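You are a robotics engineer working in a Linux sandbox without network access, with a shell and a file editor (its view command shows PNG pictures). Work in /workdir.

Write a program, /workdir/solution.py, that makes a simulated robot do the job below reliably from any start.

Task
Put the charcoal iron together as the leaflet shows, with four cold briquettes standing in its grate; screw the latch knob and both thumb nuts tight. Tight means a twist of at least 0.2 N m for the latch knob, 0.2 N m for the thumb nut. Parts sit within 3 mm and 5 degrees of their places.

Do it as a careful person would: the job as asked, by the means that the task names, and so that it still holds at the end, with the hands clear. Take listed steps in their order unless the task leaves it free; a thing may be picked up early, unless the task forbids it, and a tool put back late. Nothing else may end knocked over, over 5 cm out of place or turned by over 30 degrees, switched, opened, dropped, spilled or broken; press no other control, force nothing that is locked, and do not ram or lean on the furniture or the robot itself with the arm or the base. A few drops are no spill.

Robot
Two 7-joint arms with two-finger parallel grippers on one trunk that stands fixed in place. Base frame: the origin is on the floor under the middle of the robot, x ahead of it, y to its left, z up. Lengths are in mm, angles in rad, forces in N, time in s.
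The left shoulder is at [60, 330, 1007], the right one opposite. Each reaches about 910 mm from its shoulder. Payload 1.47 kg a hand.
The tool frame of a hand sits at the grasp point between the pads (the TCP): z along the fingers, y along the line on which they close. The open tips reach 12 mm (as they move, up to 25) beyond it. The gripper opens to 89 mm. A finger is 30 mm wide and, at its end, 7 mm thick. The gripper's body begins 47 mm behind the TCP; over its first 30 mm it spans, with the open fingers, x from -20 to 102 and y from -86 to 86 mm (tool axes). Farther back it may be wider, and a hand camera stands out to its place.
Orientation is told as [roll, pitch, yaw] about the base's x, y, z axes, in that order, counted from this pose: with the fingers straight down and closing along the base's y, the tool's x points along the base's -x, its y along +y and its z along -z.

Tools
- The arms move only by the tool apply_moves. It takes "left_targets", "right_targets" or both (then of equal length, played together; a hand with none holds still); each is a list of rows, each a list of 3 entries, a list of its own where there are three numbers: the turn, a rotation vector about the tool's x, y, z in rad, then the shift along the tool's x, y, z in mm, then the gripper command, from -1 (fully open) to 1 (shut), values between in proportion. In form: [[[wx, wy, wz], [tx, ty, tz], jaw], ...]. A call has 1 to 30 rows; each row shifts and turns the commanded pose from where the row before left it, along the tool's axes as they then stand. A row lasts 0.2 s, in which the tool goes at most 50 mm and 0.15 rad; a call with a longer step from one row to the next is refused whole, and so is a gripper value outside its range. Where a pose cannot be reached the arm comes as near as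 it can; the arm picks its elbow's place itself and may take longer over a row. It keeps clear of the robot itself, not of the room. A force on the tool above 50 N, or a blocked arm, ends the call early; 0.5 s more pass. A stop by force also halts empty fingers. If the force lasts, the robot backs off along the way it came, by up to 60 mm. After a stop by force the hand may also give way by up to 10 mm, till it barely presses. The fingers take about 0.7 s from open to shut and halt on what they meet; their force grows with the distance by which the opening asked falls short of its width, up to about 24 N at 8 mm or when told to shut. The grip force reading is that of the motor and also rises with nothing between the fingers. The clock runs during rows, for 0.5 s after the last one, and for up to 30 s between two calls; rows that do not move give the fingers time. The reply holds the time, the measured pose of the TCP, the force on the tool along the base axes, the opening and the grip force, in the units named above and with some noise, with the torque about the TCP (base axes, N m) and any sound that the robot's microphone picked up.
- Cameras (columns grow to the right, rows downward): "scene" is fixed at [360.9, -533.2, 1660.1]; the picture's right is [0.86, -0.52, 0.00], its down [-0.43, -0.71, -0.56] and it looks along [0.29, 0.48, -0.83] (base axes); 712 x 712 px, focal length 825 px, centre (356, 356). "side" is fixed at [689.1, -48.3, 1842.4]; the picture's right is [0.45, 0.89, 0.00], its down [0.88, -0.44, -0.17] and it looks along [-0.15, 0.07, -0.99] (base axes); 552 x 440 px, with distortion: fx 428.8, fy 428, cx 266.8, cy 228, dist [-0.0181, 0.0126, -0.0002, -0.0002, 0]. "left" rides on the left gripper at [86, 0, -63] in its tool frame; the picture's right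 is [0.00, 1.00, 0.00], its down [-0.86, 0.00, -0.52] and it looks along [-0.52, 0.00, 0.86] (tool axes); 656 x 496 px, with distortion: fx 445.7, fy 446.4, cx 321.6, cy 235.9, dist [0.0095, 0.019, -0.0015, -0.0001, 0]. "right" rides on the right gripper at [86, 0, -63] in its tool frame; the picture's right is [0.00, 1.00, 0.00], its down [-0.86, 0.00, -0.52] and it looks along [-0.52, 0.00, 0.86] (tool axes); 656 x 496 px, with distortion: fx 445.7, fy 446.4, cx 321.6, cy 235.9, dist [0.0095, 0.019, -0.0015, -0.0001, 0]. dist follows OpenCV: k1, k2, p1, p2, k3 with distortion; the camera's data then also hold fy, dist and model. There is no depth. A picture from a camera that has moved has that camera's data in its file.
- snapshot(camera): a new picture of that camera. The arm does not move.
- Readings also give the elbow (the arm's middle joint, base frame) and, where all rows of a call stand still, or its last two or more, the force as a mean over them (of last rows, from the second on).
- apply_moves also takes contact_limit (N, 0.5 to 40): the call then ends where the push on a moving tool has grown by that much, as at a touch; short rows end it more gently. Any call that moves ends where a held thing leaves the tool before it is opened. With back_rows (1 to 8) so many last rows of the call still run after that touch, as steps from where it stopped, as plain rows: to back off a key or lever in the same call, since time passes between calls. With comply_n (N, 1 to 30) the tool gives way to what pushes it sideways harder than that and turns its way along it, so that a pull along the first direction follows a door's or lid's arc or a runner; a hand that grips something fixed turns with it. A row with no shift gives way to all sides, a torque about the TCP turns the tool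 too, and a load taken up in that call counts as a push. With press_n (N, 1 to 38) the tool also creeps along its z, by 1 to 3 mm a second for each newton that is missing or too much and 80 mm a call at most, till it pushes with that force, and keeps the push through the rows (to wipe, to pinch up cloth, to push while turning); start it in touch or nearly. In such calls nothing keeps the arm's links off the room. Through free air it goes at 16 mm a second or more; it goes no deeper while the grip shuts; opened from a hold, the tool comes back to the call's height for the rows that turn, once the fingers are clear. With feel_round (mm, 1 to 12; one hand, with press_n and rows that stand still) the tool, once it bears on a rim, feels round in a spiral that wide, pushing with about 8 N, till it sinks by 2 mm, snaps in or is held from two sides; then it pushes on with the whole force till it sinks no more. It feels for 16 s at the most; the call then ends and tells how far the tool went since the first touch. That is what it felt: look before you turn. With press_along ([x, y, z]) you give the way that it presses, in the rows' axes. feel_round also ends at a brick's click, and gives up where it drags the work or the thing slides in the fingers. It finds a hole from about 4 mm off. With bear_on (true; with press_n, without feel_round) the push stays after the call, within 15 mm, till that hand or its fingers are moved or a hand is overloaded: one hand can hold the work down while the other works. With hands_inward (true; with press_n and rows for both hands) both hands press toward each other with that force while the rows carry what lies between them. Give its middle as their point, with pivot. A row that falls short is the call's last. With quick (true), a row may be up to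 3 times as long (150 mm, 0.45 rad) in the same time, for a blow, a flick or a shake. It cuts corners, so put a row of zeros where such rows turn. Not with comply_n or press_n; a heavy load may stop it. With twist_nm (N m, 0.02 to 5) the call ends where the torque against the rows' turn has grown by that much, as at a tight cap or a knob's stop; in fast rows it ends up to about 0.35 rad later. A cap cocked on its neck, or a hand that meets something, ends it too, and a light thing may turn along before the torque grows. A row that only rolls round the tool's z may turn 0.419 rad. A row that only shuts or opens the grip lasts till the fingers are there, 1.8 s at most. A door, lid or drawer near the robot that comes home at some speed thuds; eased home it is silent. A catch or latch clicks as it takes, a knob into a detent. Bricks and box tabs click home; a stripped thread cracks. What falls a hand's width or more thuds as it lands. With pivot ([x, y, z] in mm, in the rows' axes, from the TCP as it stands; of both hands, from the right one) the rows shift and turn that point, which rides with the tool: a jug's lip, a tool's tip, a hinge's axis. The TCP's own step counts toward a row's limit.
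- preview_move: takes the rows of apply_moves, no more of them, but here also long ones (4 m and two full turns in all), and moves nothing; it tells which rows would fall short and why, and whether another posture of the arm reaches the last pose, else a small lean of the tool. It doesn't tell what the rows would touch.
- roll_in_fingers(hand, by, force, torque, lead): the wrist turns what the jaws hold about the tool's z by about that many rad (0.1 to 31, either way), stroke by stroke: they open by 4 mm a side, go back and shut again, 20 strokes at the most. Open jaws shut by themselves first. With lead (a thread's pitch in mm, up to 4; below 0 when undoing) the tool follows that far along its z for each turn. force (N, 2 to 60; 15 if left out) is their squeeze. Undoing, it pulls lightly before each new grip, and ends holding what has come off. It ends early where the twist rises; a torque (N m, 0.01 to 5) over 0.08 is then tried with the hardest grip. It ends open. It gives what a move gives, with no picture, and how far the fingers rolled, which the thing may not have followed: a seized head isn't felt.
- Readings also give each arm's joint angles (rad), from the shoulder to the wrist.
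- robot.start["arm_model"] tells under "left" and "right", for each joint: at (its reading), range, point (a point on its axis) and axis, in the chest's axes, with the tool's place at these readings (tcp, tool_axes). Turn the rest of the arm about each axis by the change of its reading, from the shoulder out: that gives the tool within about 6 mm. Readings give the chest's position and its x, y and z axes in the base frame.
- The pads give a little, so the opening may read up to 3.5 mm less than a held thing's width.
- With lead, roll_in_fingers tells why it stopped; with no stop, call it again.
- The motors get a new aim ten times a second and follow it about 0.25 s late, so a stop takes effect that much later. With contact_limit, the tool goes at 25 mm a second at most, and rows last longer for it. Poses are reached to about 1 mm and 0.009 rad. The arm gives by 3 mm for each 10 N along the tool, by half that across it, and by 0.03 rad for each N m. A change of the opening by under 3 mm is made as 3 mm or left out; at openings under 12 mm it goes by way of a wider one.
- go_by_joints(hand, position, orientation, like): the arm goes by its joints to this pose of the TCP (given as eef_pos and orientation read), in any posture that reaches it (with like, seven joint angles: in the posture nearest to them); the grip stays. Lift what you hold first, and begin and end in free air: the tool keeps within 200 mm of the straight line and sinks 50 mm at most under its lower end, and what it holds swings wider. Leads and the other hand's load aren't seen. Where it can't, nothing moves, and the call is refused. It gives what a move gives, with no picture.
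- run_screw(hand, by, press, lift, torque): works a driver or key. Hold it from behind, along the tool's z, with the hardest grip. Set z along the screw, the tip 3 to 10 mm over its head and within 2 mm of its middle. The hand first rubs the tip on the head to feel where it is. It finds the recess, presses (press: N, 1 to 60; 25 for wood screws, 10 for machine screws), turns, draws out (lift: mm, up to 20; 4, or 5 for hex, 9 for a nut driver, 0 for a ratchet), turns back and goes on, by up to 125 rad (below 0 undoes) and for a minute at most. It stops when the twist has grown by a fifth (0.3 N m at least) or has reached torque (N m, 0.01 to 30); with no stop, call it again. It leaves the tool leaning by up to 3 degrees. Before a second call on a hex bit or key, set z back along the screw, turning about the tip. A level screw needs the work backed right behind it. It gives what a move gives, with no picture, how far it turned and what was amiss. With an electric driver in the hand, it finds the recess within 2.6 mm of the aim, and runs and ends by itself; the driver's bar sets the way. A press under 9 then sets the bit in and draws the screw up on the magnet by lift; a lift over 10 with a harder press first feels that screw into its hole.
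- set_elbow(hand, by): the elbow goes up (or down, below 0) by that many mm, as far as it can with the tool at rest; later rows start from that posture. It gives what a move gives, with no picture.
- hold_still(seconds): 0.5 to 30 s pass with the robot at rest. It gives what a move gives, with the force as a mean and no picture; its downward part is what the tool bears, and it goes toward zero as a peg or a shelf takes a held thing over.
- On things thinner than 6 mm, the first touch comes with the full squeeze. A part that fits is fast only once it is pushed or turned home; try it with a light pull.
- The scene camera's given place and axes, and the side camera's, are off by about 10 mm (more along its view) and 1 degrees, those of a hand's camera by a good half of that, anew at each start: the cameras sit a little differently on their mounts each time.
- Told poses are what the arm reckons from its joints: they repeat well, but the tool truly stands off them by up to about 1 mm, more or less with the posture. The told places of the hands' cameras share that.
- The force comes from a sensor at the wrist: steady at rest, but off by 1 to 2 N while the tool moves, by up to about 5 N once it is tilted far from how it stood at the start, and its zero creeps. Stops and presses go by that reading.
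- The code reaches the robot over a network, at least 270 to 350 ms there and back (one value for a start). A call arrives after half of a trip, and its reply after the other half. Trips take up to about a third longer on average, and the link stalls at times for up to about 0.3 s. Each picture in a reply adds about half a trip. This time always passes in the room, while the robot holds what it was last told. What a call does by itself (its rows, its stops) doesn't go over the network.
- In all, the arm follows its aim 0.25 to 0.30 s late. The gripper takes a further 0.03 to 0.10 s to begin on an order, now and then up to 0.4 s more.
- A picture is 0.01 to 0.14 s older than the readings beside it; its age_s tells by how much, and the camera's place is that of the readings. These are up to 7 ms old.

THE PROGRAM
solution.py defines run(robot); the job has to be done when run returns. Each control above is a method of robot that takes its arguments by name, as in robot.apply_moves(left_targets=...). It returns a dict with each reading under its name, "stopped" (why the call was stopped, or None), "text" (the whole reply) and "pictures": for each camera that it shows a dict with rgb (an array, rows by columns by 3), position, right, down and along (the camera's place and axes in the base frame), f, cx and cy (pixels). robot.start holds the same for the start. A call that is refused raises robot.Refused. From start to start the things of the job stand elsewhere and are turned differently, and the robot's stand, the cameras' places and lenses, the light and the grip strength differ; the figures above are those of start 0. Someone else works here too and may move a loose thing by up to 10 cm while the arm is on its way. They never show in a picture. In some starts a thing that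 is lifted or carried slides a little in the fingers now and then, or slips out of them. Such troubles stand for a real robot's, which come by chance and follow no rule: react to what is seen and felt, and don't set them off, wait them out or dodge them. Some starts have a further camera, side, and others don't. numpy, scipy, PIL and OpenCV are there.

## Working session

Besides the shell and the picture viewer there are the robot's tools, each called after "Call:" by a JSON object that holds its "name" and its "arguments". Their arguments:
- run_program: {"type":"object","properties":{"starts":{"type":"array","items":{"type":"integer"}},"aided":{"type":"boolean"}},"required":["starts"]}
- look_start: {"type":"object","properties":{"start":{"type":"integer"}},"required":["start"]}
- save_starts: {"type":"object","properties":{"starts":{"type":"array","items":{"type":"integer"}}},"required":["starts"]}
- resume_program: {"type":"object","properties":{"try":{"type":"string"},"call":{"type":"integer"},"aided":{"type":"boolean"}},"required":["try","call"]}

Start 0 reads:
time: 0.0
left_eef_pos: [487.8, 302.0, 1034.1]
left_orientation: [0.0, 0.0, 0.0]
left_ft_force: [0.0, 0.0, 0.0]
left_torque: [0.0, 0.0, 0.0]
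left_width: 88.8
left_gripper_force: 0.1
left_joint angles: [1.295, -0.394, -1.051, 2.018, -0.351, 1.342, -2.78]
left_elbow: [80.1, 427.9, 1287.8]
right_eef_pos: [372.1, -122.3, 1079.4]
right_orientation: [-0.005, -0.002, 0.0]
right_ft_force: [0.0, 0.0, 0.0]
right_torque: [0.0, 0.0, 0.0]
right_width: 88.8
right_gripper_force: 0.1
right_joint angles: [1.075, -0.384, -0.393, 2.066, -0.15, 1.436, -2.41]
right_elbow: [47.2, -397.0, 1297.0]
chest position: [-0.0, -0.0, 1007.0]
chest axes: [[1.0, 0.0004, 0.0], [-0.0004, 1.0, 0.0], [0.0, 0.0, 1.0]]
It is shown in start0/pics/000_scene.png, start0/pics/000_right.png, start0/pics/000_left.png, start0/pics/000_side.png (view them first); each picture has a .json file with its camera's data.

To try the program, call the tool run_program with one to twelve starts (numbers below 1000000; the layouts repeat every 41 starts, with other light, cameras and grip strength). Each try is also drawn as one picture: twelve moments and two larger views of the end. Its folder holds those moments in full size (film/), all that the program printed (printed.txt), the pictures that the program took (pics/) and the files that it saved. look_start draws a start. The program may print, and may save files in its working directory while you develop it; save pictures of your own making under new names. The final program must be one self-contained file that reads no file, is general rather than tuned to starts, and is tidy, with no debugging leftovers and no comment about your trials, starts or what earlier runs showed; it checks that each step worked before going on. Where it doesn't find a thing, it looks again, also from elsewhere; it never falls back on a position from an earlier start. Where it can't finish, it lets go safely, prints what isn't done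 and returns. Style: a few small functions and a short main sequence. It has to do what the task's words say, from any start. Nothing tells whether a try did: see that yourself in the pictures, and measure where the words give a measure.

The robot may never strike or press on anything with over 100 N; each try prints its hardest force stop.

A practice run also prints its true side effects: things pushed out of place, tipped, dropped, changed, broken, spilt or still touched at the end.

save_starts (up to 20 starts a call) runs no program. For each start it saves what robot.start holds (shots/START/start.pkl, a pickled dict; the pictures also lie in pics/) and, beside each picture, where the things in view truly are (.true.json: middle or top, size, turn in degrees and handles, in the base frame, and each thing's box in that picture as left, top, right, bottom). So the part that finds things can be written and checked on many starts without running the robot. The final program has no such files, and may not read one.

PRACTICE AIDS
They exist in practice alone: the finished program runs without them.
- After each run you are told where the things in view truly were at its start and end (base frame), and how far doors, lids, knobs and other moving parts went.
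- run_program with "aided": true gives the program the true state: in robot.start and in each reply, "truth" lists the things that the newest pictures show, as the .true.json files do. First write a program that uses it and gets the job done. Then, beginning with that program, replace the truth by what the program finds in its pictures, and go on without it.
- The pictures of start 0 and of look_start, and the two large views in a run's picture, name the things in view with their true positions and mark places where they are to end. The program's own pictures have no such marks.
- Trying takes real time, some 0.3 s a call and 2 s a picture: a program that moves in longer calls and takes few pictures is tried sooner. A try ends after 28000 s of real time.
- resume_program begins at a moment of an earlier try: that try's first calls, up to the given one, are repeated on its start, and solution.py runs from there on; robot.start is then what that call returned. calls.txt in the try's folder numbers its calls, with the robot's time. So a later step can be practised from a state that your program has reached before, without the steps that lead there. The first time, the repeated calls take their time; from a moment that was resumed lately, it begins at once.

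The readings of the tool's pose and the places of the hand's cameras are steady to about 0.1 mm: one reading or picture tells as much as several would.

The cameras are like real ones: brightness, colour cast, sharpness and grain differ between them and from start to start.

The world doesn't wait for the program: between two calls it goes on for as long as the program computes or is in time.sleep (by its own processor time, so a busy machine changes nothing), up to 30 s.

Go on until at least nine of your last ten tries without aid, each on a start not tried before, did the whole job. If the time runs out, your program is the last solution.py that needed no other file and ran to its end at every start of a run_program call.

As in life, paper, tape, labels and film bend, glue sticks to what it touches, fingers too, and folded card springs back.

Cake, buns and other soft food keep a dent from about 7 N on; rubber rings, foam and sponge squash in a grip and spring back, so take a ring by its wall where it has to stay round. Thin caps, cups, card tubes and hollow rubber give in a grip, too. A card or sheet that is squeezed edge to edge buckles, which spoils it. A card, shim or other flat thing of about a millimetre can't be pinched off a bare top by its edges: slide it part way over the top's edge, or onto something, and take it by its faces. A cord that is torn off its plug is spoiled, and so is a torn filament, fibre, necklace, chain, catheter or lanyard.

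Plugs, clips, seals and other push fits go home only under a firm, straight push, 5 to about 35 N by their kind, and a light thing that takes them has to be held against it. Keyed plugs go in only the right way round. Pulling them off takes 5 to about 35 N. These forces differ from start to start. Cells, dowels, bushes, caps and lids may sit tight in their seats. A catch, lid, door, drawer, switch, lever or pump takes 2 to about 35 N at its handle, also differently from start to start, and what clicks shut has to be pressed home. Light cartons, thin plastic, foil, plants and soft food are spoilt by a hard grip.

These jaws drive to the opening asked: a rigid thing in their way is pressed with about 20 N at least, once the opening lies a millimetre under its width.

```bash
cd /workdir; ls -laR . | head -50; cat start0/pics/*.json; nproc; free -g; python3 -c "import numpy, scipy, cv2, PIL; print(numpy.__version__, scipy.__version__, cv2.__version__)"; pip list 2>/dev/null
```

```text
.:
total 16
drwxr-xr-x  4 agent agent 4096 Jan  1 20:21 .
drwxr-xr-x 22 root  root  4096 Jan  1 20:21 ..
drwxr-xr-x  2 agent agent 4096 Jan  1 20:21 pics
drwxr-xr-x  3 agent agent 4096 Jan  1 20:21 start0

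./pics:
total 8
drwxr-xr-x 2 agent agent 4096 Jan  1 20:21 .
drwxr-xr-x 4 agent agent 4096 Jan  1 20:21 ..

./start0:
total 12
drwxr-xr-x 3 agent agent 4096 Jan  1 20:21 .
drwxr-xr-x 4 agent agent 4096 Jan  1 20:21 ..
drwxr-xr-x 2 agent agent 4096 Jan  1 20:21 pics

./start0/pics:
total 2064
drwxr-xr-x 2 agent agent   4096 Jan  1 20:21 .
drwxr-xr-x 3 agent agent   4096 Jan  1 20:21 ..
-rw-r--r-- 1 agent agent    271 Jan  1  1970 000_left.json
-rw-r--r-- 1 agent agent 392308 Jan  1  1970 000_left.png
-rw-r--r-- 1 agent agent    271 Jan  1  1970 000_right.json
-rw-r--r-- 1 agent agent 438781 Jan  1  1970 000_right.png
-rw-r--r-- 1 agent agent    197 Jan  1  1970 000_scene.json
-rw-r--r-- 1 agent agent 859831 Jan  1  1970 000_scene.png
-rw-r--r-- 1 agent agent    274 Jan  1  1970 000_side.json
-rw-r--r-- 1 agent agent 390565 Jan  1  1970 000_side.png
{"position": [401.1, 301.2, 1096.9], "right": [-0.0013, 1.0, 0.0013], "down": [0.8549, 0.0005, 0.5189], "along": [0.5189, 0.0018, -0.8549], "f": 445.7, "cx": 321.6, "cy": 235.9, "fy": 446.4, "dist": [0.0095, 0.019, -0.0015, -0.0001, 0], "model": "radial", "age_s": 0.076}{"position": [284.8, -122.3, 1142.0], "right": [0.0003, 1.0, -0.0036], "down": [0.8548, 0.0016, 0.519], "along": [0.519, -0.0033, -0.8548], "f": 445.7, "cx": 321.6, "cy": 235.9, "fy": 446.4, "dist": [0.0095, 0.019, -0.0015, -0.0001, 0], "model": "radial", "age_s": 0.082}{"position": [360.9, -533.2, 1660.1], "right": [0.8569, -0.5155, 0.0], "down": [-0.4264, -0.7088, -0.5619], "along": [0.2897, 0.4815, -0.8272], "f": 824.7, "cx": 356.0, "cy": 356.0, "age_s": 0.071}{"position": [689.1, -48.3, 1842.4], "right": [0.4492, 0.8934, 0.0], "down": [0.8811, -0.443, -0.1657], "along": [-0.1481, 0.0744, -0.9862], "f": 428.8, "cx": 266.8, "cy": 228.0, "fy": 428.0, "dist": [-0.0181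, 0.0126, -0.0002, -0.0002, 0], "model": "radial", "age_s": 0.089}2
               total        used        free      shared  buff/cache   available
Mem:               3           0           3           0           0           3
Swap:              0           0           0
2.3.5 1.16.1 4.12.0
```

View /workdir/start0/pics/000_scene.png

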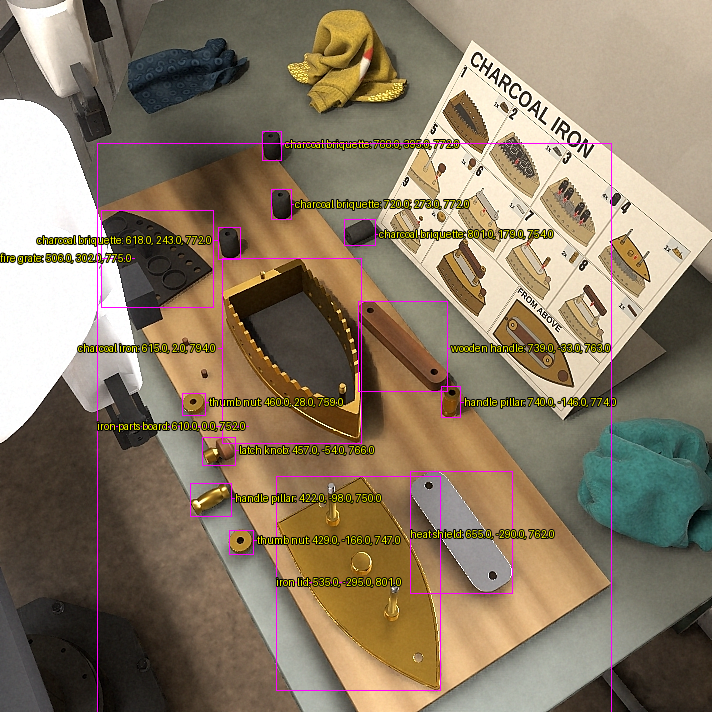

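View /workdir/start0/pics/000_right.png

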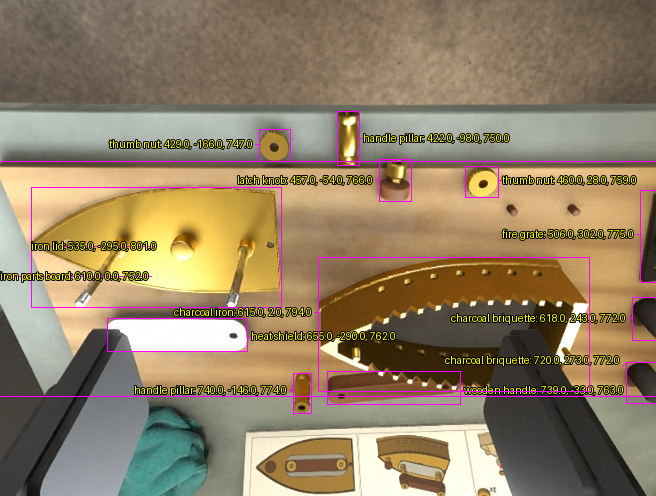

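View /workdir/start0/pics/000_left.png

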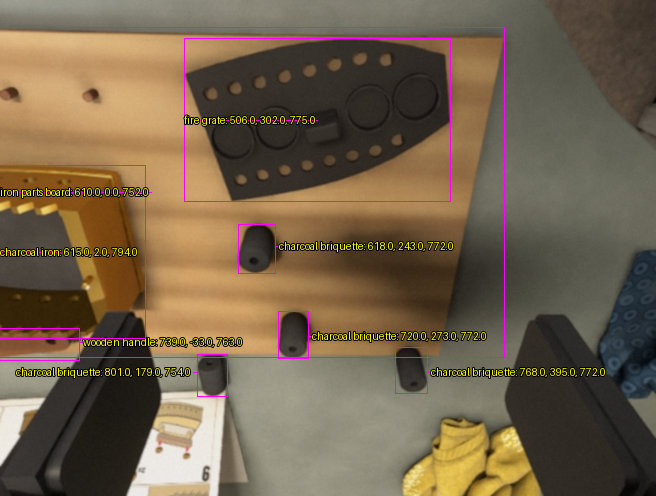

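View /workdir/start0/pics/000_side.png

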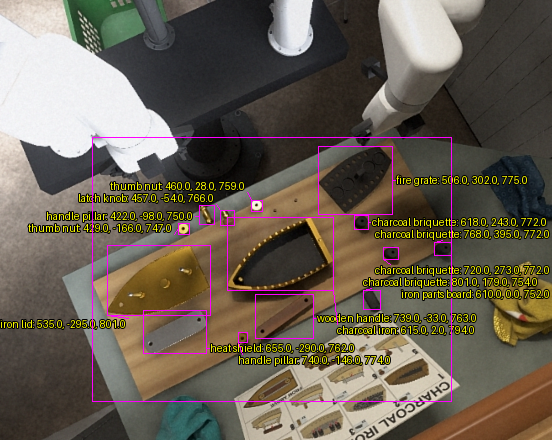

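Call:
{"name": "save_starts", "arguments": {"starts": [0,1,2,3,4,5,6,7,8,9,10,11,12,13,14,15,16,17,18,19]}}

```text
shots/0: start.pkl, pics/000_scene.true.json, pics/000_right.true.json, pics/000_left.true.json, pics/000_side.true.json
shots/1: start.pkl, pics/000_scene.true.json, pics/000_right.true.json, pics/000_left.true.json, pics/000_side.true.json
shots/2: start.pkl, pics/000_scene.true.json, pics/000_right.true.json, pics/000_left.true.json, pics/000_side.true.json
shots/3: start.pkl, pics/000_scene.true.json, pics/000_right.true.json, pics/000_left.true.json, pics/000_side.true.json
shots/4: start.pkl, pics/000_scene.true.json, pics/000_right.true.json, pics/000_left.true.json, pics/000_side.true.json
shots/5: start.pkl, pics/000_scene.true.json, pics/000_right.true.json, pics/000_left.true.json, pics/000_side.true.json
shots/6: start.pkl, pics/000_scene.true.json, pics/000_right.true.json, pics/000_left.true.json, pics/000_side.true.json
shots/7: start.pkl, pics/000_scene.true.json, pics/000_right.true.json, pics/000_left.true.json, pics/000_side.true.json
shots/8: start.pkl, pics/000_scene.true.json, pics/000_right.true.json, pics/000_left.true.json, pics/000_side.true.json
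shots/9: start.pkl, pics/000_scene.true.json, pics/000_right.true.json, pics/000_left.true.json, pics/000_side.true.json
shots/10: start.pkl, pics/000_scene.true.json, pics/000_right.true.json, pics/000_left.true.json, pics/000_side.true.json
shots/11: start.pkl, pics/000_scene.true.json, pics/000_right.true.json, pics/000_left.true.json, pics/000_side.true.json
shots/12: start.pkl, pics/000_scene.true.json, pics/000_right.true.json, pics/000_left.true.json, pics/000_side.true.json
shots/13: start.pkl, pics/000_scene.true.json, pics/000_right.true.json, pics/000_left.true.json, pics/000_side.true.json
shots/14: start.pkl, pics/000_scene.true.json, pics/000_right.true.json, pics/000_left.true.json, pics/000_side.true.json
shots/15: start.pkl, pics/000_scene.true.json, pics/000_right.true.json, pics/000_left.true.json, pics/000_side.true.json
shots/16: start.pkl, pics/000_scene.true.json, pics/000_right.true.json, pics/000_left.true.json, pics/000_side.true.json
shots/17: start.pkl, pics/000_scene.true.json, pics/000_right.true.json, pics/000_left.true.json, pics/000_side.true.json
shots/18: start.pkl, pics/000_scene.true.json, pics/000_right.true.json, pics/000_left.true.json, pics/000_side.true.json
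shots/19: start.pkl, pics/000_scene.true.json, pics/000_right.true.json, pics/000_left.true.json, pics/000_side.true.json
```

```bash
cd /workdir; ls -R shots/0; cat shots/0/pics/000_scene.true.json; echo; python3 -c "
import pickle
d=pickle.load(open('shots/0/start.pkl','rb'))
for k,v in d.items():
    if k=='pictures':
        for c,p in v.items(): print(c,{a:(b if a!='rgb' else b.shape) for a,b in p.items()})
    else: print(k,repr(v))
"
```

```text
shots/0:
pics
start.pkl

shots/0/pics:
000_left.json
000_left.png
000_left.true.json
000_right.json
000_right.png
000_right.true.json
000_scene.json
000_scene.png
000_scene.true.json
000_side.json
000_side.png
000_side.true.json
{"time_s": 0.0, "things": [{"name": "fire grate", "centre": [506.0, 302.0, 775.0], "size": [187.0, 111.0, 46.0], "yaw": 103.0, "tilt": 0, "foot_top_z": [752.0, 798.0], "box": [101, 210, 213, 307]}, {"name": "charcoal briquette", "centre": [618.0, 243.0, 772.0], "size": [28.0, 28.0, 40.0], "yaw": 149.0, "tilt": 0, "foot_top_z": [752.0, 792.0], "box": [218, 227, 240, 259]}, {"name": "charcoal briquette", "centre": [768.0, 395.0, 772.0], "size": [28.0, 28.0, 40.0], "yaw": 73.0, "tilt": 0, "foot_top_z": [752.0, 792.0], "box": [262, 131, 281, 160]}, {"name": "charcoal briquette", "centre": [801.0, 179.0, 754.0], "size": [28.0, 28.0, 40.0], "yaw": 92.0, "tilt": 90, "foot_top_z": [736.0, 771.0], "box": [344, 219, 375, 245]}, {"name": "charcoal briquette", "centre": [720.0, 273.0, 772.0], "size": [28.0, 28.0, 40.0], "yaw": 32.0, "tilt": 0, "foot_top_z": [752.0, 792.0], "box": [271, 189, 291, 219]}, {"name": "iron lid", "centre": [535.0, -295.0, 801.0], "size": [255.0, 129.0, 98.0], "yaw": -90.0, "tilt": 0, "foot_top_z": [752.0, 850.0], "box": [276, 476, 440, 690]}, {"name": "heat shield", "centre": [655.0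, -290.0, 762.0], "size": [160.0, 50.0, 3.0], "yaw": -90.0, "tilt": 0, "foot_top_z": [761.0, 764.0], "box": [410, 471, 512, 593]}, {"name": "handle pillar", "centre": [422.0, -98.0, 750.0], "size": [20.0, 20.0, 45.0], "yaw": 92.0, "tilt": 90, "foot_top_z": [736.0, 764.0], "box": [190, 483, 231, 516]}, {"name": "handle pillar", "centre": [740.0, -146.0, 774.0], "size": [20.0, 20.0, 45.0], "yaw": -37.0, "tilt": 0, "foot_top_z": [752.0, 797.0], "box": [441, 386, 460, 417]}, {"name": "wooden handle", "centre": [739.0, -33.0, 763.0], "size": [164.0, 28.0, 22.0], "yaw": -82.0, "tilt": 0, "foot_top_z": [752.0, 774.0], "box": [358, 301, 447, 391]}, {"name": "latch knob", "centre": [457.0, -54.0, 766.0], "size": [28.0, 28.0, 37.0], "yaw": 163.0, "tilt": 90, "foot_top_z": [752.0, 780.0], "box": [202, 437, 235, 465]}, {"name": "thumb nut", "centre": [429.0, -166.0, 747.0], "size": [28.0, 28.0, 14.0], "yaw": 135.0, "tilt": 0, "foot_top_z": [740.0, 754.0], "box": [229, 530, 253, 554]}, {"name": "thumb nut", "centre": [460.0, 28.0, 759.0], "size": [28.0, 28.0, 14.0], "yaw": -17.0, "tilt": 0, "foot_top_z": [752.0, 766.0], "box": [182, 393, 205, 415]}, {"name": "charcoal iron", "centre": [615.0, 2.0, 794.0], "size": [255.0, 129.0, 85.0], "yaw": -90.0, "tilt": 0, "foot_top_z": [752.0, 837.0], "box": [222, 258, 361, 443]}, {"name": "iron parts board", "centre": [610.0, 0.0, 752.0], "size": [860.0, 320.0, 24.0], "yaw": -90.0, "tilt": 0, "foot_top_z": [740.0, 764.0], "box": [97, 143, 611, 712]}]}
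stopped None
text 'time: 0.0\nleft_eef_pos: [487.8, 302.0, 1034.1]\nleft_orientation: [0.0, 0.0, 0.0]\nleft_ft_force: [0.0, 0.0, 0.0]\nleft_torque: [0.0, 0.0, 0.0]\nleft_width: 88.8\nleft_gripper_force: 0.1\nleft_joint angles: [1.295, -0.394, -1.051, 2.018, -0.351, 1.342, -2.78]\nleft_elbow: [80.1, 427.9, 1287.8]\nright_eef_pos: [372.1, -122.3, 1079.4]\nright_orientation: [-0.005, -0.002, 0.0]\nright_ft_force: [0.0, 0.0, 0.0]\nright_torque: [0.0, 0.0, 0.0]\nright_width: 88.8\nright_gripper_force: 0.1\nright_joint angles: [1.075, -0.384, -0.393, 2.066, -0.15, 1.436, -2.41]\nright_elbow: [47.2, -397.0, 1297.0]\nchest position: [-0.0, -0.0, 1007.0]\nchest axes: [[1.0, 0.0004, 0.0], [-0.0004, 1.0, 0.0], [0.0, 0.0, 1.0]]'
time 0.0
left_eef_pos [487.8, 302.0, 1034.1]
left_orientation [0.0, 0.0, 0.0]
left_ft_force [0.0, 0.0, 0.0]
left_torque [0.0, 0.0, 0.0]
left_width 88.8
left_gripper_force 0.1
left_joint angles [1.295, -0.394, -1.051, 2.018, -0.351, 1.342, -2.78]
left_elbow [80.1, 427.9, 1287.8]
right_eef_pos [372.1, -122.3, 1079.4]
right_orientation [-0.005, -0.002, 0.0]
right_ft_force [0.0, 0.0, 0.0]
right_torque [0.0, 0.0, 0.0]
right_width 88.8
right_gripper_force 0.1
right_joint angles [1.075, -0.384, -0.393, 2.066, -0.15, 1.436, -2.41]
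right_elbow [47.2, -397.0, 1297.0]
chest position [-0.0, -0.0, 1007.0]
chest axes [[1.0, 0.0004, 0.0], [-0.0004, 1.0, 0.0], [0.0, 0.0, 1.0]]
scene {'position': array([ 360.9, -533.2, 1660.1]), 'right': array([ 0.8569, -0.5155,  0.    ]), 'down': array([-0.4264, -0.7088, -0.5619]), 'along': array([ 0.2897,  0.4815, -0.8272]), 'f': 824.7, 'cx': 356.0, 'cy': 356.0, 'age_s': 0.071, 'rgb': (712, 712, 3)}
right {'position': array([ 284.8, -122.3, 1142. ]), 'right': array([ 3.0e-04,  1.0e+00, -3.6e-03]), 'down': array([0.8548, 0.0016, 0.519 ]), 'along': array([ 0.519 , -0.0033, -0.8548]), 'f': 445.7, 'cx': 321.6, 'cy': 235.9, 'fy': 446.4, 'dist': array([ 0.0095,  0.019 , -0.0015, -0.0001,  0.    ]), 'model': 'radial', 'age_s': 0.082, 'rgb': (496, 656, 3)}
left {'position': array([ 401.1,  301.2, 1096.9]), 'right': array([-0.0013,  1.    ,  0.0013]), 'down': array([8.549e-01, 5.000e-04, 5.189e-01]), 'along': array([ 0.5189,  0.0018, -0.8549]), 'f': 445.7, 'cx': 321.6, 'cy': 235.9, 'fy': 446.4, 'dist': array([ 0.0095,  0.019 , -0.0015, -0.0001,  0.    ]), 'model': 'radial', 'age_s': 0.076, 'rgb': (496, 656, 3)}
side {'position': array([ 689.1,  -48.3, 1842.4]), 'right': array([0.4492, 0.8934, 0.    ]), 'down': array([ 0.8811, -0.443 , -0.1657]), 'along': array([-0.1481,  0.0744, -0.9862]), 'f': 428.8, 'cx': 266.8, 'cy': 228.0, 'fy': 428.0, 'dist': array([-0.0181,  0.0126, -0.0002, -0.0002,  0.    ]), 'model': 'radial', 'age_s': 0.089, 'rgb': (440, 552, 3)}
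arm_model {'left': {'at': [1.29521, -0.39427, -1.05104, 2.01743, -0.35011, 1.34163, -2.77961], 'range': [[-3.05433, 3.05433], [-2.02458, 2.05949], [-3.05433, 3.05433], [-0.05236, 3.15905], [-3.05433, 3.05433], [-1.65806, 3.10669], [-3.05433, 3.05433]], 'point': [[60.0, 330.0, 0.0], [60.0, 330.0, 0.0], [29.4, 438.3, 270.5], [79.8, 427.5, 280.5], [416.6, 328.5, 273.8], [416.6, 328.5, 273.8], [487.8, 301.7, 176.8]], 'axis': [[0.0, 0.0, -1.0], [0.9623, 0.2722, 0.0], [0.1045, -0.3696, -0.9233], [0.2597, 0.9063, -0.3334], [-0.911, 0.3445, 0.2268], [0.3539, 0.9353, 0.0008], [-0.0007, -0.0006, 1.0]], 'slides': [False, False, False, False, False, False, False], 'tcp': [487.9, 301.8, 27.0], 'tool_axes': [[-1.0, -0.0002, -0.0007], [-0.0002, 1.0, 0.0006], [0.0007, 0.0006, -1.0]]}, 'right': {'at': [1.07547, -0.38432, -0.39235, 2.06595, -0.14923, 1.43676, -2.411], 'range': [[-3.05433, 3.05433], [-2.02458, 2.05949], [-3.05433, 3.05433], [-0.05236, 3.15905], [-3.05433, 3.05433], [-1.65806, 3.10669], [-3.05433, 3.05433]], 'point': [[60.0, -330.0, 0.0], [60.0, -330.0, 0.0], [7.8, -426.6, 271.6], [46.8, -396.6, 289.8], [315.1, -172.0, 319.3], [315.1, -172.0, 319.3], [371.9, -121.8, 222.1]], 'axis': [[0.0, 0.0, 1.0], [-0.8798, 0.4754, 0.0], [-0.1782, -0.3298, 0.9271], [-0.6445, 0.7511, 0.1433], [0.739, 0.6599, -0.1357], [-0.6665, 0.7455, -0.004], [0.0011, -0.0044, -1.0]], 'slides': [False, False, False, False, False, False, False], 'tcp': [372.1, -122.5, 72.4], 'tool_axes': [[-1.0, 0.0011, -0.0011], [0.0011, 1.0, -0.0044], [0.0011, -0.0044, -1.0]]}}
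```

View /workdir/shots/0/pics/000_scene.png

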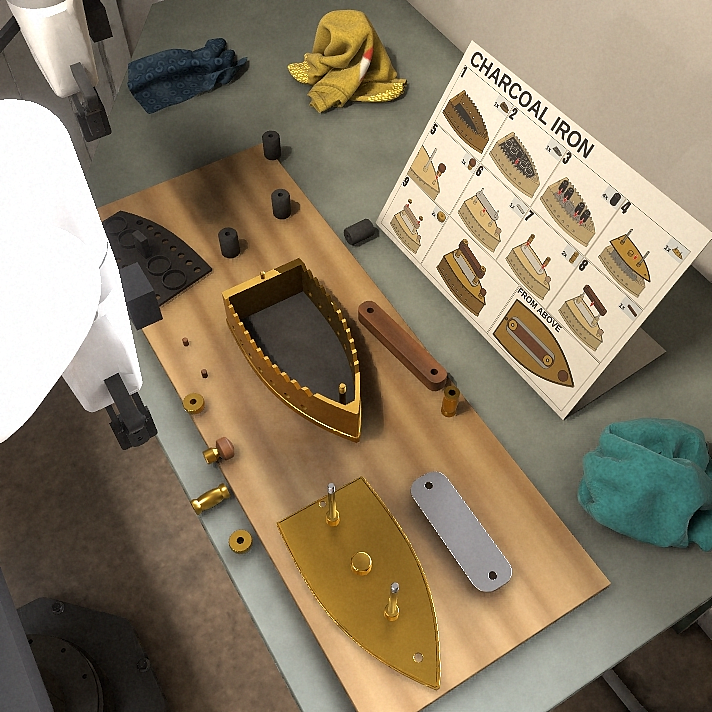

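```bash
cd /workdir; mkdir -p dev view; cat > dev/mont.py <<'EOF'
import sys, numpy as np
from PIL import Image, ImageDraw
def mont(files, out, cols, size=None, labels=None):
    ims=[Image.open(f).convert('RGB') if isinstance(f,str) else Image.fromarray(f) for f in files]
    if size: ims=[i.resize((size,int(size*i.height/i.width)),Image.LANCZOS) for i in ims]
    w=max(i.width for i in ims);h=max(i.height for i in ims)
    rows=(len(ims)+cols-1)//cols
    M=Image.new('RGB',(w*cols,h*rows))
    d=ImageDraw.Draw(M)
    for k,i in enumerate(ims):
        M.paste(i,((k%cols)*w,(k//cols)*h))
        t=labels[k] if labels else (files[k] if isinstance(files[k],str) else str(k))
        d.text(((k%cols)*w+3,(k//cols)*h+3),str(t)[-40:],fill=(255,0,0))
    M.save(out)
if __name__=='__main__':
    mont(sys.argv[4:],sys.argv[1],int(sys.argv[2]),int(sys.argv[3]) or None)
EOF
python3 - <<'EOF'
import cv2, numpy as np
im=cv2.imread('/workdir/shots/0/pics/000_scene.png')
src=np.float32([[472,41],[712,232],[565,418],[377,223]])
dst=np.float32([[0,0],[1400,0],[1400,1100],[0,1100]])
cv2.imwrite('/workdir/view/leaf.png',cv2.warpPerspective(im,cv2.getPerspectiveTransform(src,dst),(1400,1100),flags=cv2.INTER_CUBIC))
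EOF
python3 dev/mont.py view/m1.png 3 600 shots/{1,2,3,4,5,6}/pics/000_scene.png
python3 dev/mont.py view/m2.png 3 600 shots/{7,8,9,10,11,12}/pics/000_scene.png
```

```text
(no output)
```

View /workdir/view/leaf.png

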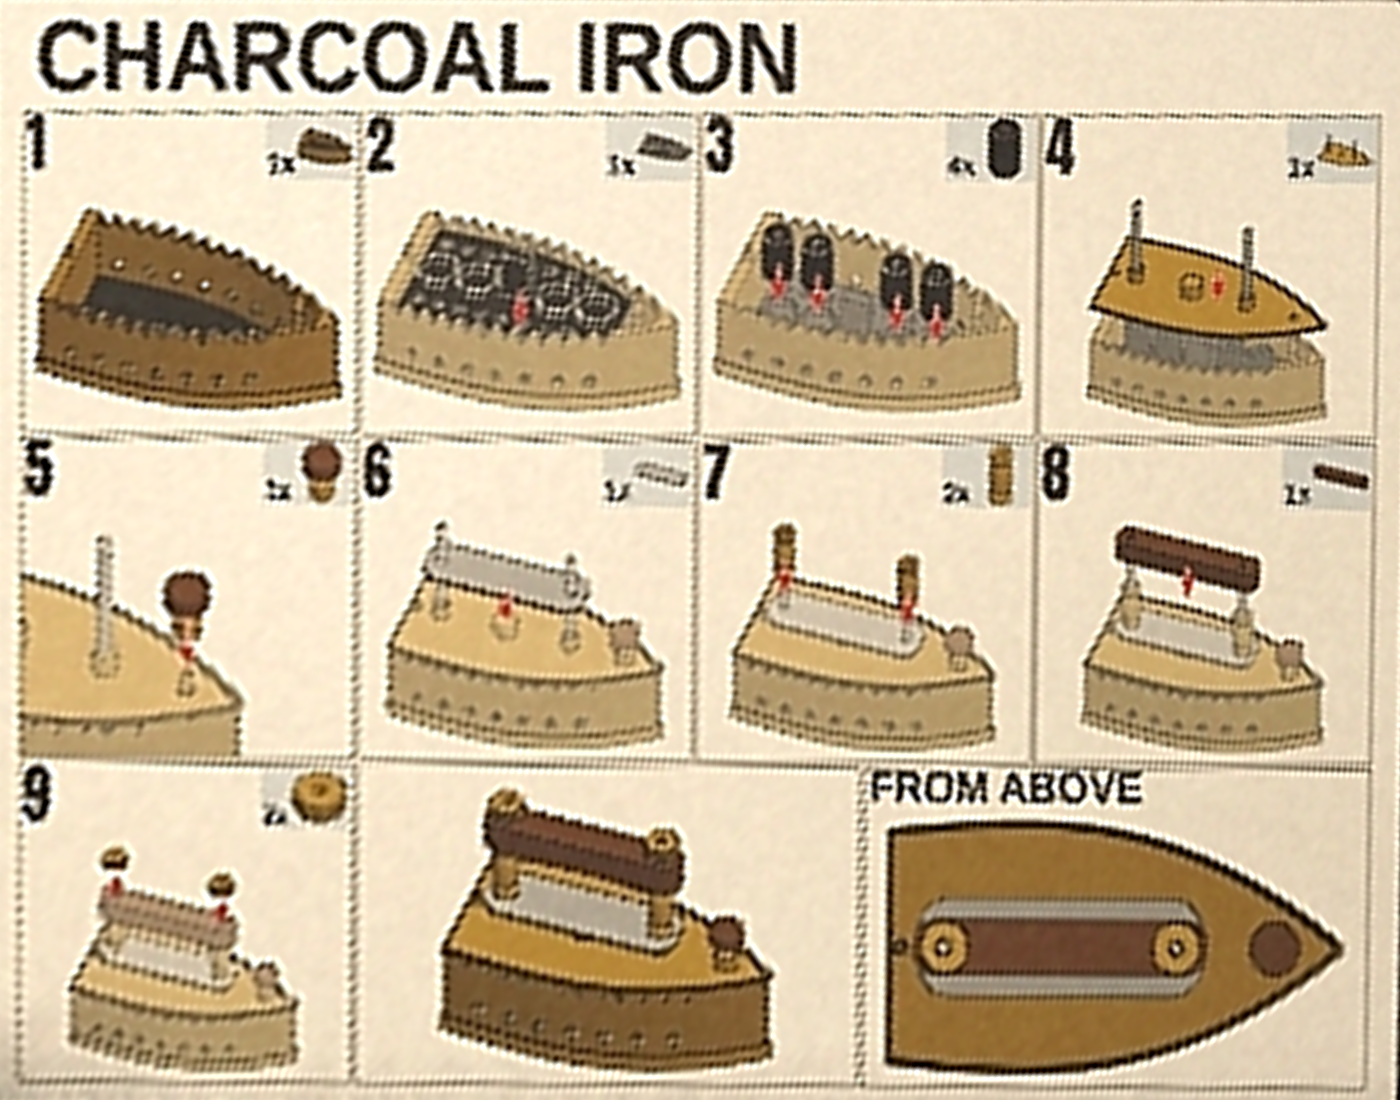

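View /workdir/view/m1.png

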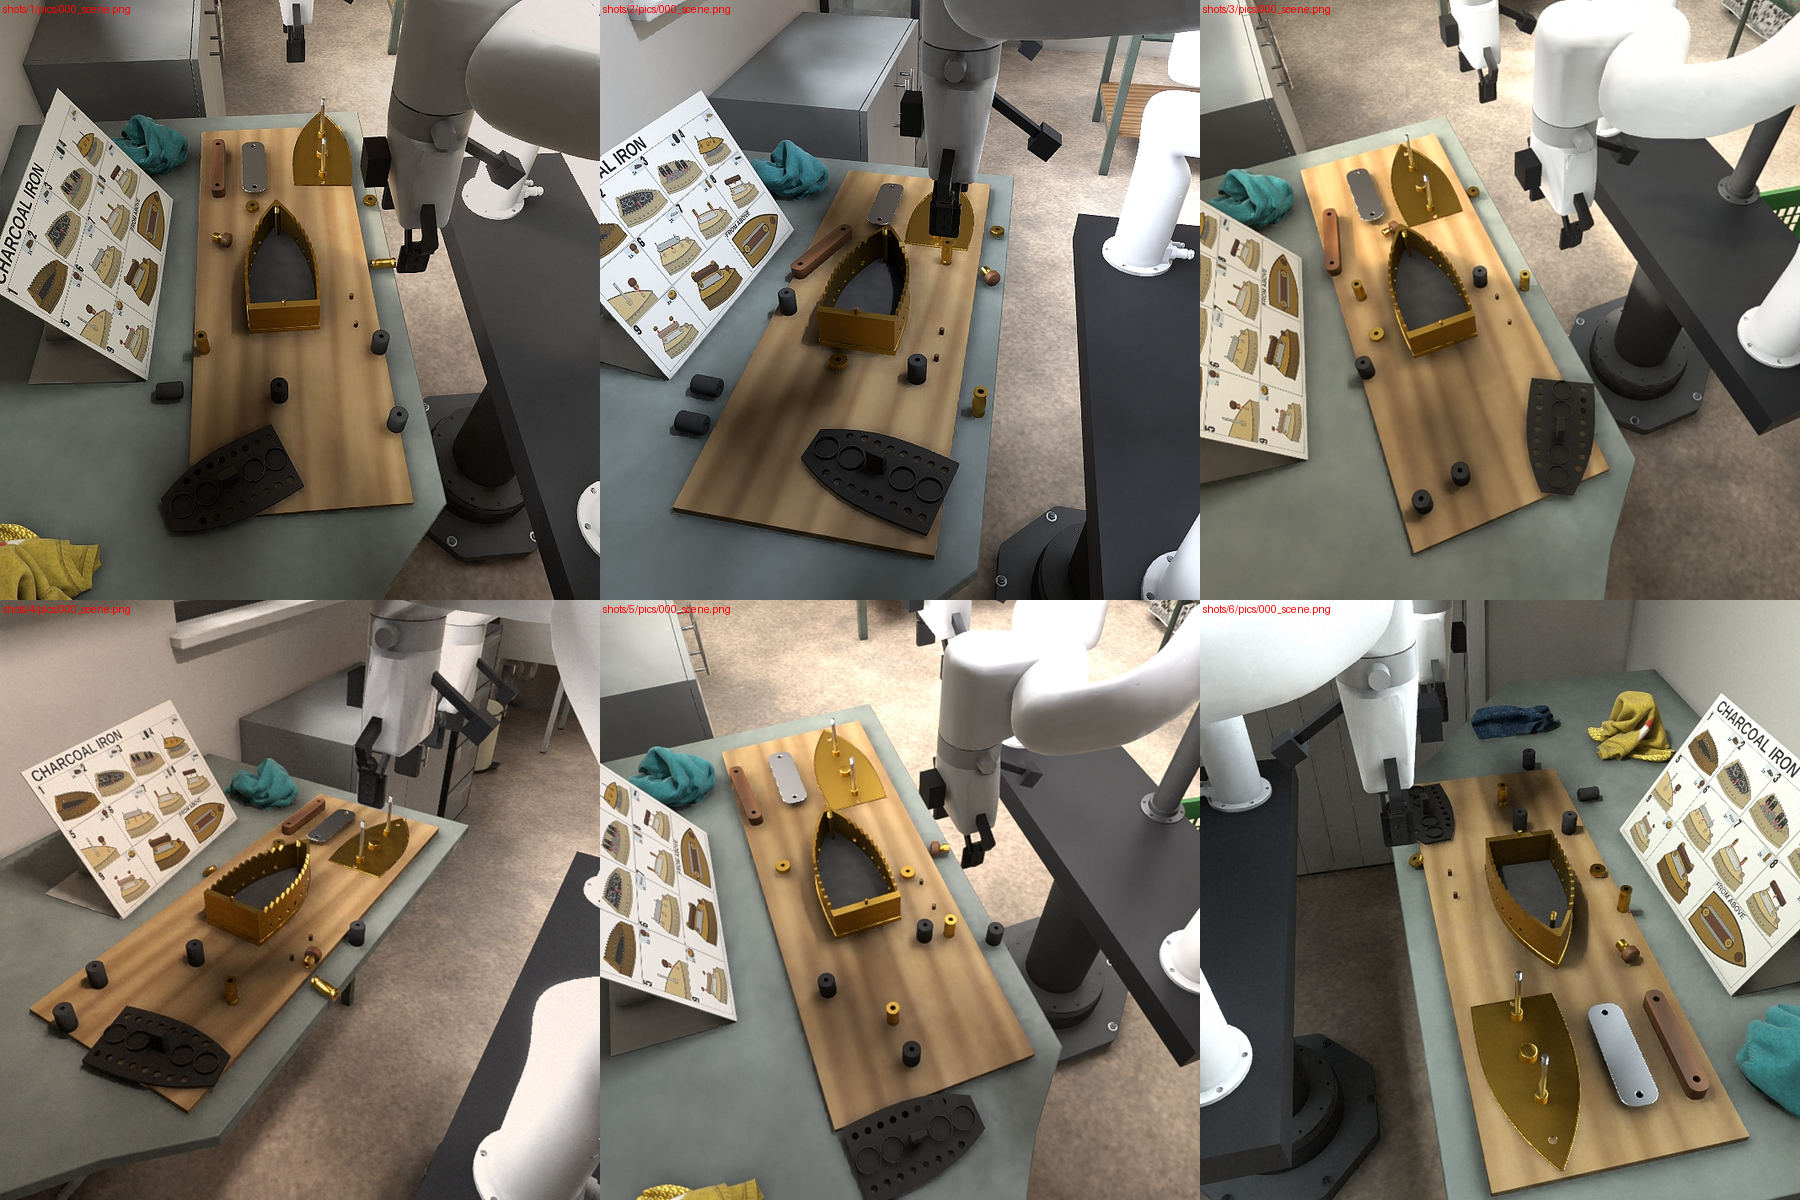

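View /workdir/view/m2.png

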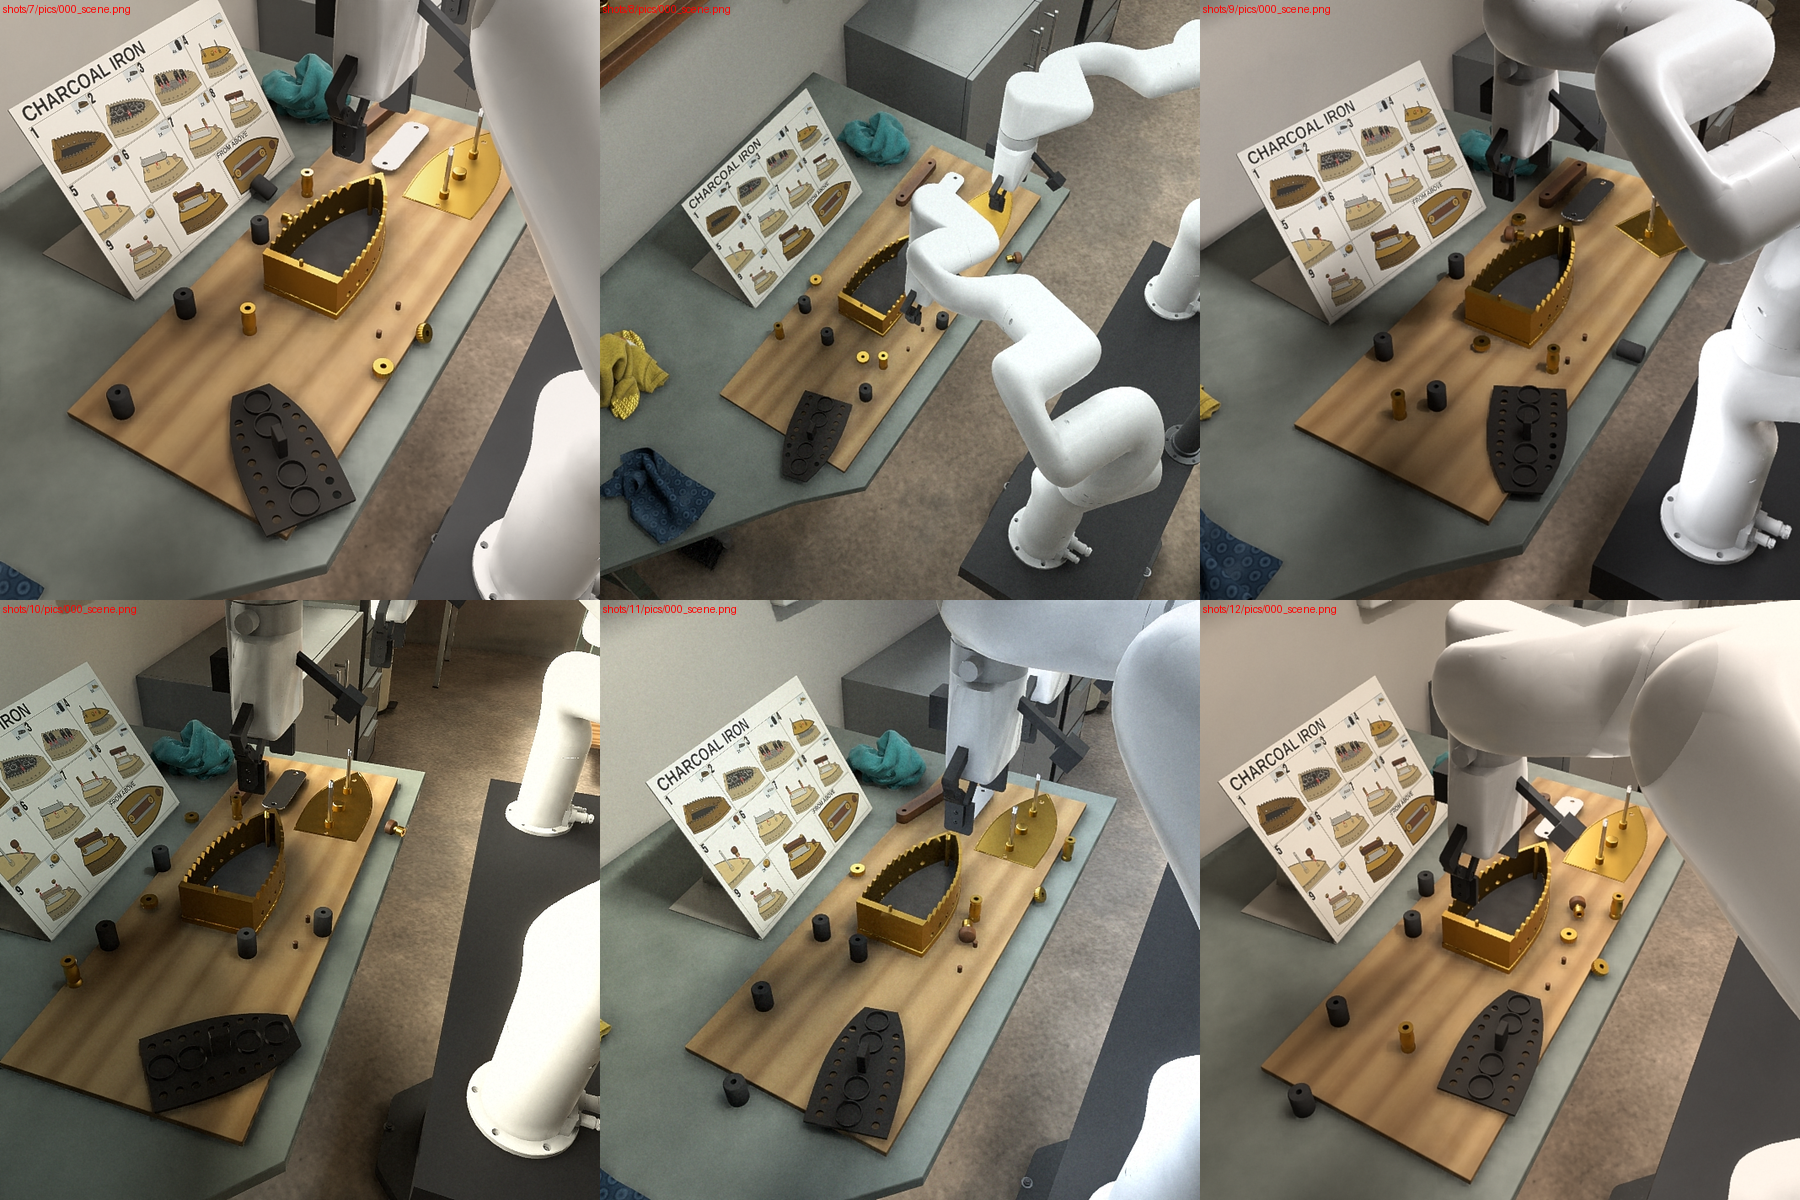

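```bash
cd /workdir; cat > dev/truth.py <<'EOF'
import json,glob,sys
def things(s):
    out=[]
    for f in sorted(glob.glob(f'/workdir/shots/{s}/pics/*.true.json')):
        for t in json.load(open(f))['things']:
            if not any(o['name']==t['name'] and o['centre']==t['centre'] for o in out): out.append(t)
    return out
if __name__=='__main__':
    ab={'fire grate':'G','charcoal briquette':'B','iron lid':'L','heat shield':'S','handle pillar':'P','wooden handle':'H','latch knob':'K','thumb nut':'N','charcoal iron':'I','iron parts board':'D'}
    for s in sys.argv[1:]:
        T=sorted(things(s),key=lambda t:'DILSHGBPKN'.find(ab.get(t['name'],'?')))
        print(s,' '.join(f"{ab.get(t['name'],t['name'])}({t['centre'][0]:.0f},{t['centre'][1]:.0f},{t['centre'][2]:.0f}|{t['yaw']:.0f}{'' if not t['tilt'] else '/T%d'%t['tilt']})" for t in T))
EOF
python3 dev/truth.py $(seq 0 19)
```

```text
0 D(610,0,752|-90) I(615,2,794|-90) L(535,-295,801|-90) S(655,-290,762|-90) H(739,-33,763|-82) G(506,302,775|103) B(618,243,772|149) B(768,395,772|73) B(801,179,754|92/T90) B(720,273,772|32) P(422,-98,750|92/T90) P(740,-146,774|-37) K(457,-54,766|163/T90) N(429,-166,747|135) N(460,28,759|-17)Traceback (most recent call last):
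  File "/workdir/dev/truth.py", line 12, in <module>
    print(s,' '.join(f"{ab.get(t['name'],t['name'])}({t['centre'][0]:.0f},{t['centre'][1]:.0f},{t['centre'][2]:.0f}|{t['yaw']:.0f}{'' if not t['tilt'] else '/T%d'%t['tilt']})" for t in T))
            ~~~~~~~~^^^^^^^^^^^^^^^^^^^^^^^^^^^^^^^^^^^^^^^^^^^^^^^^^^^^^^^^^^^^^^^^^^^^^^^^^^^^^^^^^^^^^^^^^^^^^^^^^^^^^^^^^^^^^^^^^^^^^^^^^^^^^^^^^^^^^^^^^^^^^^^^^^^^^^^^^^^^^^^^^^^^^^^
  File "/workdir/dev/truth.py", line 12, in <genexpr>
    print(s,' '.join(f"{ab.get(t['name'],t['name'])}({t['centre'][0]:.0f},{t['centre'][1]:.0f},{t['centre'][2]:.0f}|{t['yaw']:.0f}{'' if not t['tilt'] else '/T%d'%t['tilt']})" for t in T))
                                                                                                                     ~^^^^^^^
KeyError: 'yaw'
```

```bash
cd /workdir; cat shots/1/pics/000_scene.true.json; echo; python3 - <<'EOF'
import json,glob,collections
c=collections.Counter()
for f in glob.glob('/workdir/shots/*/pics/*.true.json'):
    for t in json.load(open(f))['things']: c[(t['name'],tuple(t.keys()),tuple(t.get('size',[])))]+=1
for k,v in sorted(c.items()): print(k,v)
EOF
```

```text
{"time_s": 0.0, "things": [{"name": "fire grate", "centre": [611.0, 235.0, 775.0], "size": [187.0, 111.0, 46.0], "yaw": 23.0, "tilt": 0, "foot_top_z": [752.0, 798.0], "box": [191, 504, 361, 631]}, {"name": "charcoal briquette", "centre": [705.0, 78.0, 754.0], "size": [28.0, 28.0, 40.0], "yaw": -89.0, "tilt": 90, "foot_top_z": [736.0, 771.0], "box": [185, 452, 218, 475]}, {"name": "charcoal briquette", "centre": [360.0, 24.0, 772.0], "size": [28.0, 28.0, 40.0], "yaw": 130.0, "tilt": 0, "foot_top_z": [752.0, 792.0], "box": [440, 391, 463, 422]}, {"name": "charcoal briquette", "centre": [531.0, 100.0, 772.0], "size": [28.0,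 28.0, 40.0], "yaw": 29.0, "tilt": 0, "foot_top_z": [752.0, 792.0], "box": [320, 448, 342, 479]}, {"name": "charcoal briquette", "centre": [356.0, 162.0, 772.0], "size": [28.0, 28.0, 40.0], "yaw": 141.0, "tilt": 0, "foot_top_z": [752.0, 792.0], "box": [459, 482, 485, 514]}, {"name": "iron lid", "centre": [402.0, -506.0, 801.0], "size": [255.0, 129.0, 98.0], "yaw": -95.0, "tilt": 0, "foot_top_z": [752.0, 850.0], "box": [347, 117, 418, 221]}, {"name": "heat shield", "centre": [555.0, -440.0, 762.0], "size": [160.0, 50.0, 3.0], "yaw": -90.0, "tilt": 0, "foot_top_z": [761.0, 764.0], "box": [287, 168, 317, 229]}, {"name": "handle pillar", "centre": [321.0, -163.0, 750.0], "size": [20.0, 20.0, 45.0], "yaw": 91.0, "tilt": 90, "foot_top_z": [737.0, 762.0], "box": [439, 306, 470, 320]}, {"name": "handle pillar", "centre": [652.0, 5.0, 774.0], "size": [20.0, 20.0, 45.0], "yaw": 172.0, "tilt": 0, "foot_top_z": [752.0, 797.0], "box": [231, 392, 250, 422]}, {"name": "wooden handle", "centre": [630.0, -440.0, 763.0], "size": [164.0, 28.0, 22.0], "yaw": -90.0, "tilt": 0, "foot_top_z": [752.0, 774.0], "box": [250, 165, 268, 235]}, {"name": "latch knob", "centre": [620.0, -231.0, 766.0], "size": [28.0, 28.0, 37.0], "yaw": -21.0, "tilt": 90, "foot_top_z": [752.0, 780.0], "box": [252, 276, 276, 294]}, {"name": "thumb nut", "centre": [320.0, -333.0, 747.0], "size": [28.0, 28.0, 14.0], "yaw": -62.0, "tilt": 0, "foot_top_z": [740.0, 754.0], "box": [431, 231, 447, 245]}, {"name": "thumb nut", "centre": [561.0, -320.0, 759.0], "size": [28.0, 28.0, 14.0], "yaw": -28.0, "tilt": 0, "foot_top_z": [752.0, 766.0], "box": [291, 238, 308, 253]}, {"name": "charcoal iron", "centre": [515.0, -148.0, 794.0], "size": [255.0, 129.0, 85.0], "yaw": -90.0, "tilt": 0, "foot_top_z": [752.0, 837.0], "box": [290, 237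, 380, 396]}, {"name": "teal t-shirt", "centre": [789.0, -508.0, 769.0], "corners": [[697.0, -515.0, 774.0], [816.0, -607.0, 744.0], [891.0, -475.0, 744.0], [771.0, -432.0, 787.0]], "top_z": 837.0, "own_corners": [[844.0, -492.0, 741.0], [831.0, -555.0, 741.0], [797.0, -608.0, 742.0], [744.0, -492.0, 741.0]], "lies_open": 0.21, "neck": [794.0, -562.0, 767.0], "box": [130, 136, 224, 208]}, {"name": "iron parts board", "centre": [510.0, -150.0, 752.0], "size": [860.0, 320.0, 24.0], "yaw": -90.0, "tilt": 0, "foot_top_z": [740.0, 764.0], "box": [224, 149, 491, 619]}]}
('charcoal briquette', ('name', 'centre', 'size', 'yaw', 'tilt', 'foot_top_z'), (28.0, 28.0, 40.0)) 52
('charcoal briquette', ('name', 'centre', 'size', 'yaw', 'tilt', 'foot_top_z', 'box'), (28.0, 28.0, 40.0)) 268
('charcoal iron', ('name', 'centre', 'size', 'yaw', 'tilt', 'foot_top_z', 'box'), (255.0, 129.0, 85.0)) 80
('fire grate', ('name', 'centre', 'size', 'yaw', 'tilt', 'foot_top_z'), (187.0, 111.0, 46.0)) 19
('fire grate', ('name', 'centre', 'size', 'yaw', 'tilt', 'foot_top_z', 'box'), (187.0, 111.0, 46.0)) 61
('handle pillar', ('name', 'centre', 'size', 'yaw', 'tilt', 'foot_top_z'), (20.0, 20.0, 45.0)) 33
('handle pillar', ('name', 'centre', 'size', 'yaw', 'tilt', 'foot_top_z', 'box'), (20.0, 20.0, 45.0)) 127
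('heat shield', ('name', 'centre', 'size', 'yaw', 'tilt', 'foot_top_z'), (160.0, 50.0, 3.0)) 18
('heat shield', ('name', 'centre', 'size', 'yaw', 'tilt', 'foot_top_z', 'box'), (160.0, 50.0, 3.0)) 62
('iron leaflet', ('name', 'centre', 'size', 'yaw', 'tilt', 'foot_top_z', 'box'), (420.0, 193.0, 265.0)) 12
('iron lid', ('name', 'centre', 'size', 'yaw', 'tilt', 'foot_top_z'), (255.0, 129.0, 98.0)) 15
('iron lid', ('name', 'centre', 'size', 'yaw', 'tilt', 'foot_top_z', 'box'), (255.0, 129.0, 98.0)) 65
('iron parts board', ('name', 'centre', 'size', 'yaw', 'tilt', 'foot_top_z', 'box'), (860.0, 320.0, 24.0)) 80
('latch knob', ('name', 'centre', 'size', 'yaw', 'tilt', 'foot_top_z'), (28.0, 28.0, 37.0)) 11
('latch knob', ('name', 'centre', 'size', 'yaw', 'tilt', 'foot_top_z', 'box'), (28.0, 28.0, 37.0)) 69
('teal t-shirt', ('name', 'centre', 'corners', 'top_z', 'own_corners', 'lies_open', 'neck'), ()) 1
('teal t-shirt', ('name', 'centre', 'corners', 'top_z', 'own_corners', 'lies_open', 'neck', 'box'), ()) 3
('thumb nut', ('name', 'centre', 'size', 'yaw', 'tilt', 'foot_top_z'), (28.0, 28.0, 14.0)) 28
('thumb nut', ('name', 'centre', 'size', 'yaw', 'tilt', 'foot_top_z', 'box'), (28.0, 28.0, 14.0)) 132
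('wooden handle', ('name', 'centre', 'size', 'yaw', 'tilt', 'foot_top_z'), (164.0, 28.0, 22.0)) 11
('wooden handle', ('name', 'centre', 'size', 'yaw', 'tilt', 'foot_top_z', 'box'), (164.0, 28.0, 22.0)) 69
```

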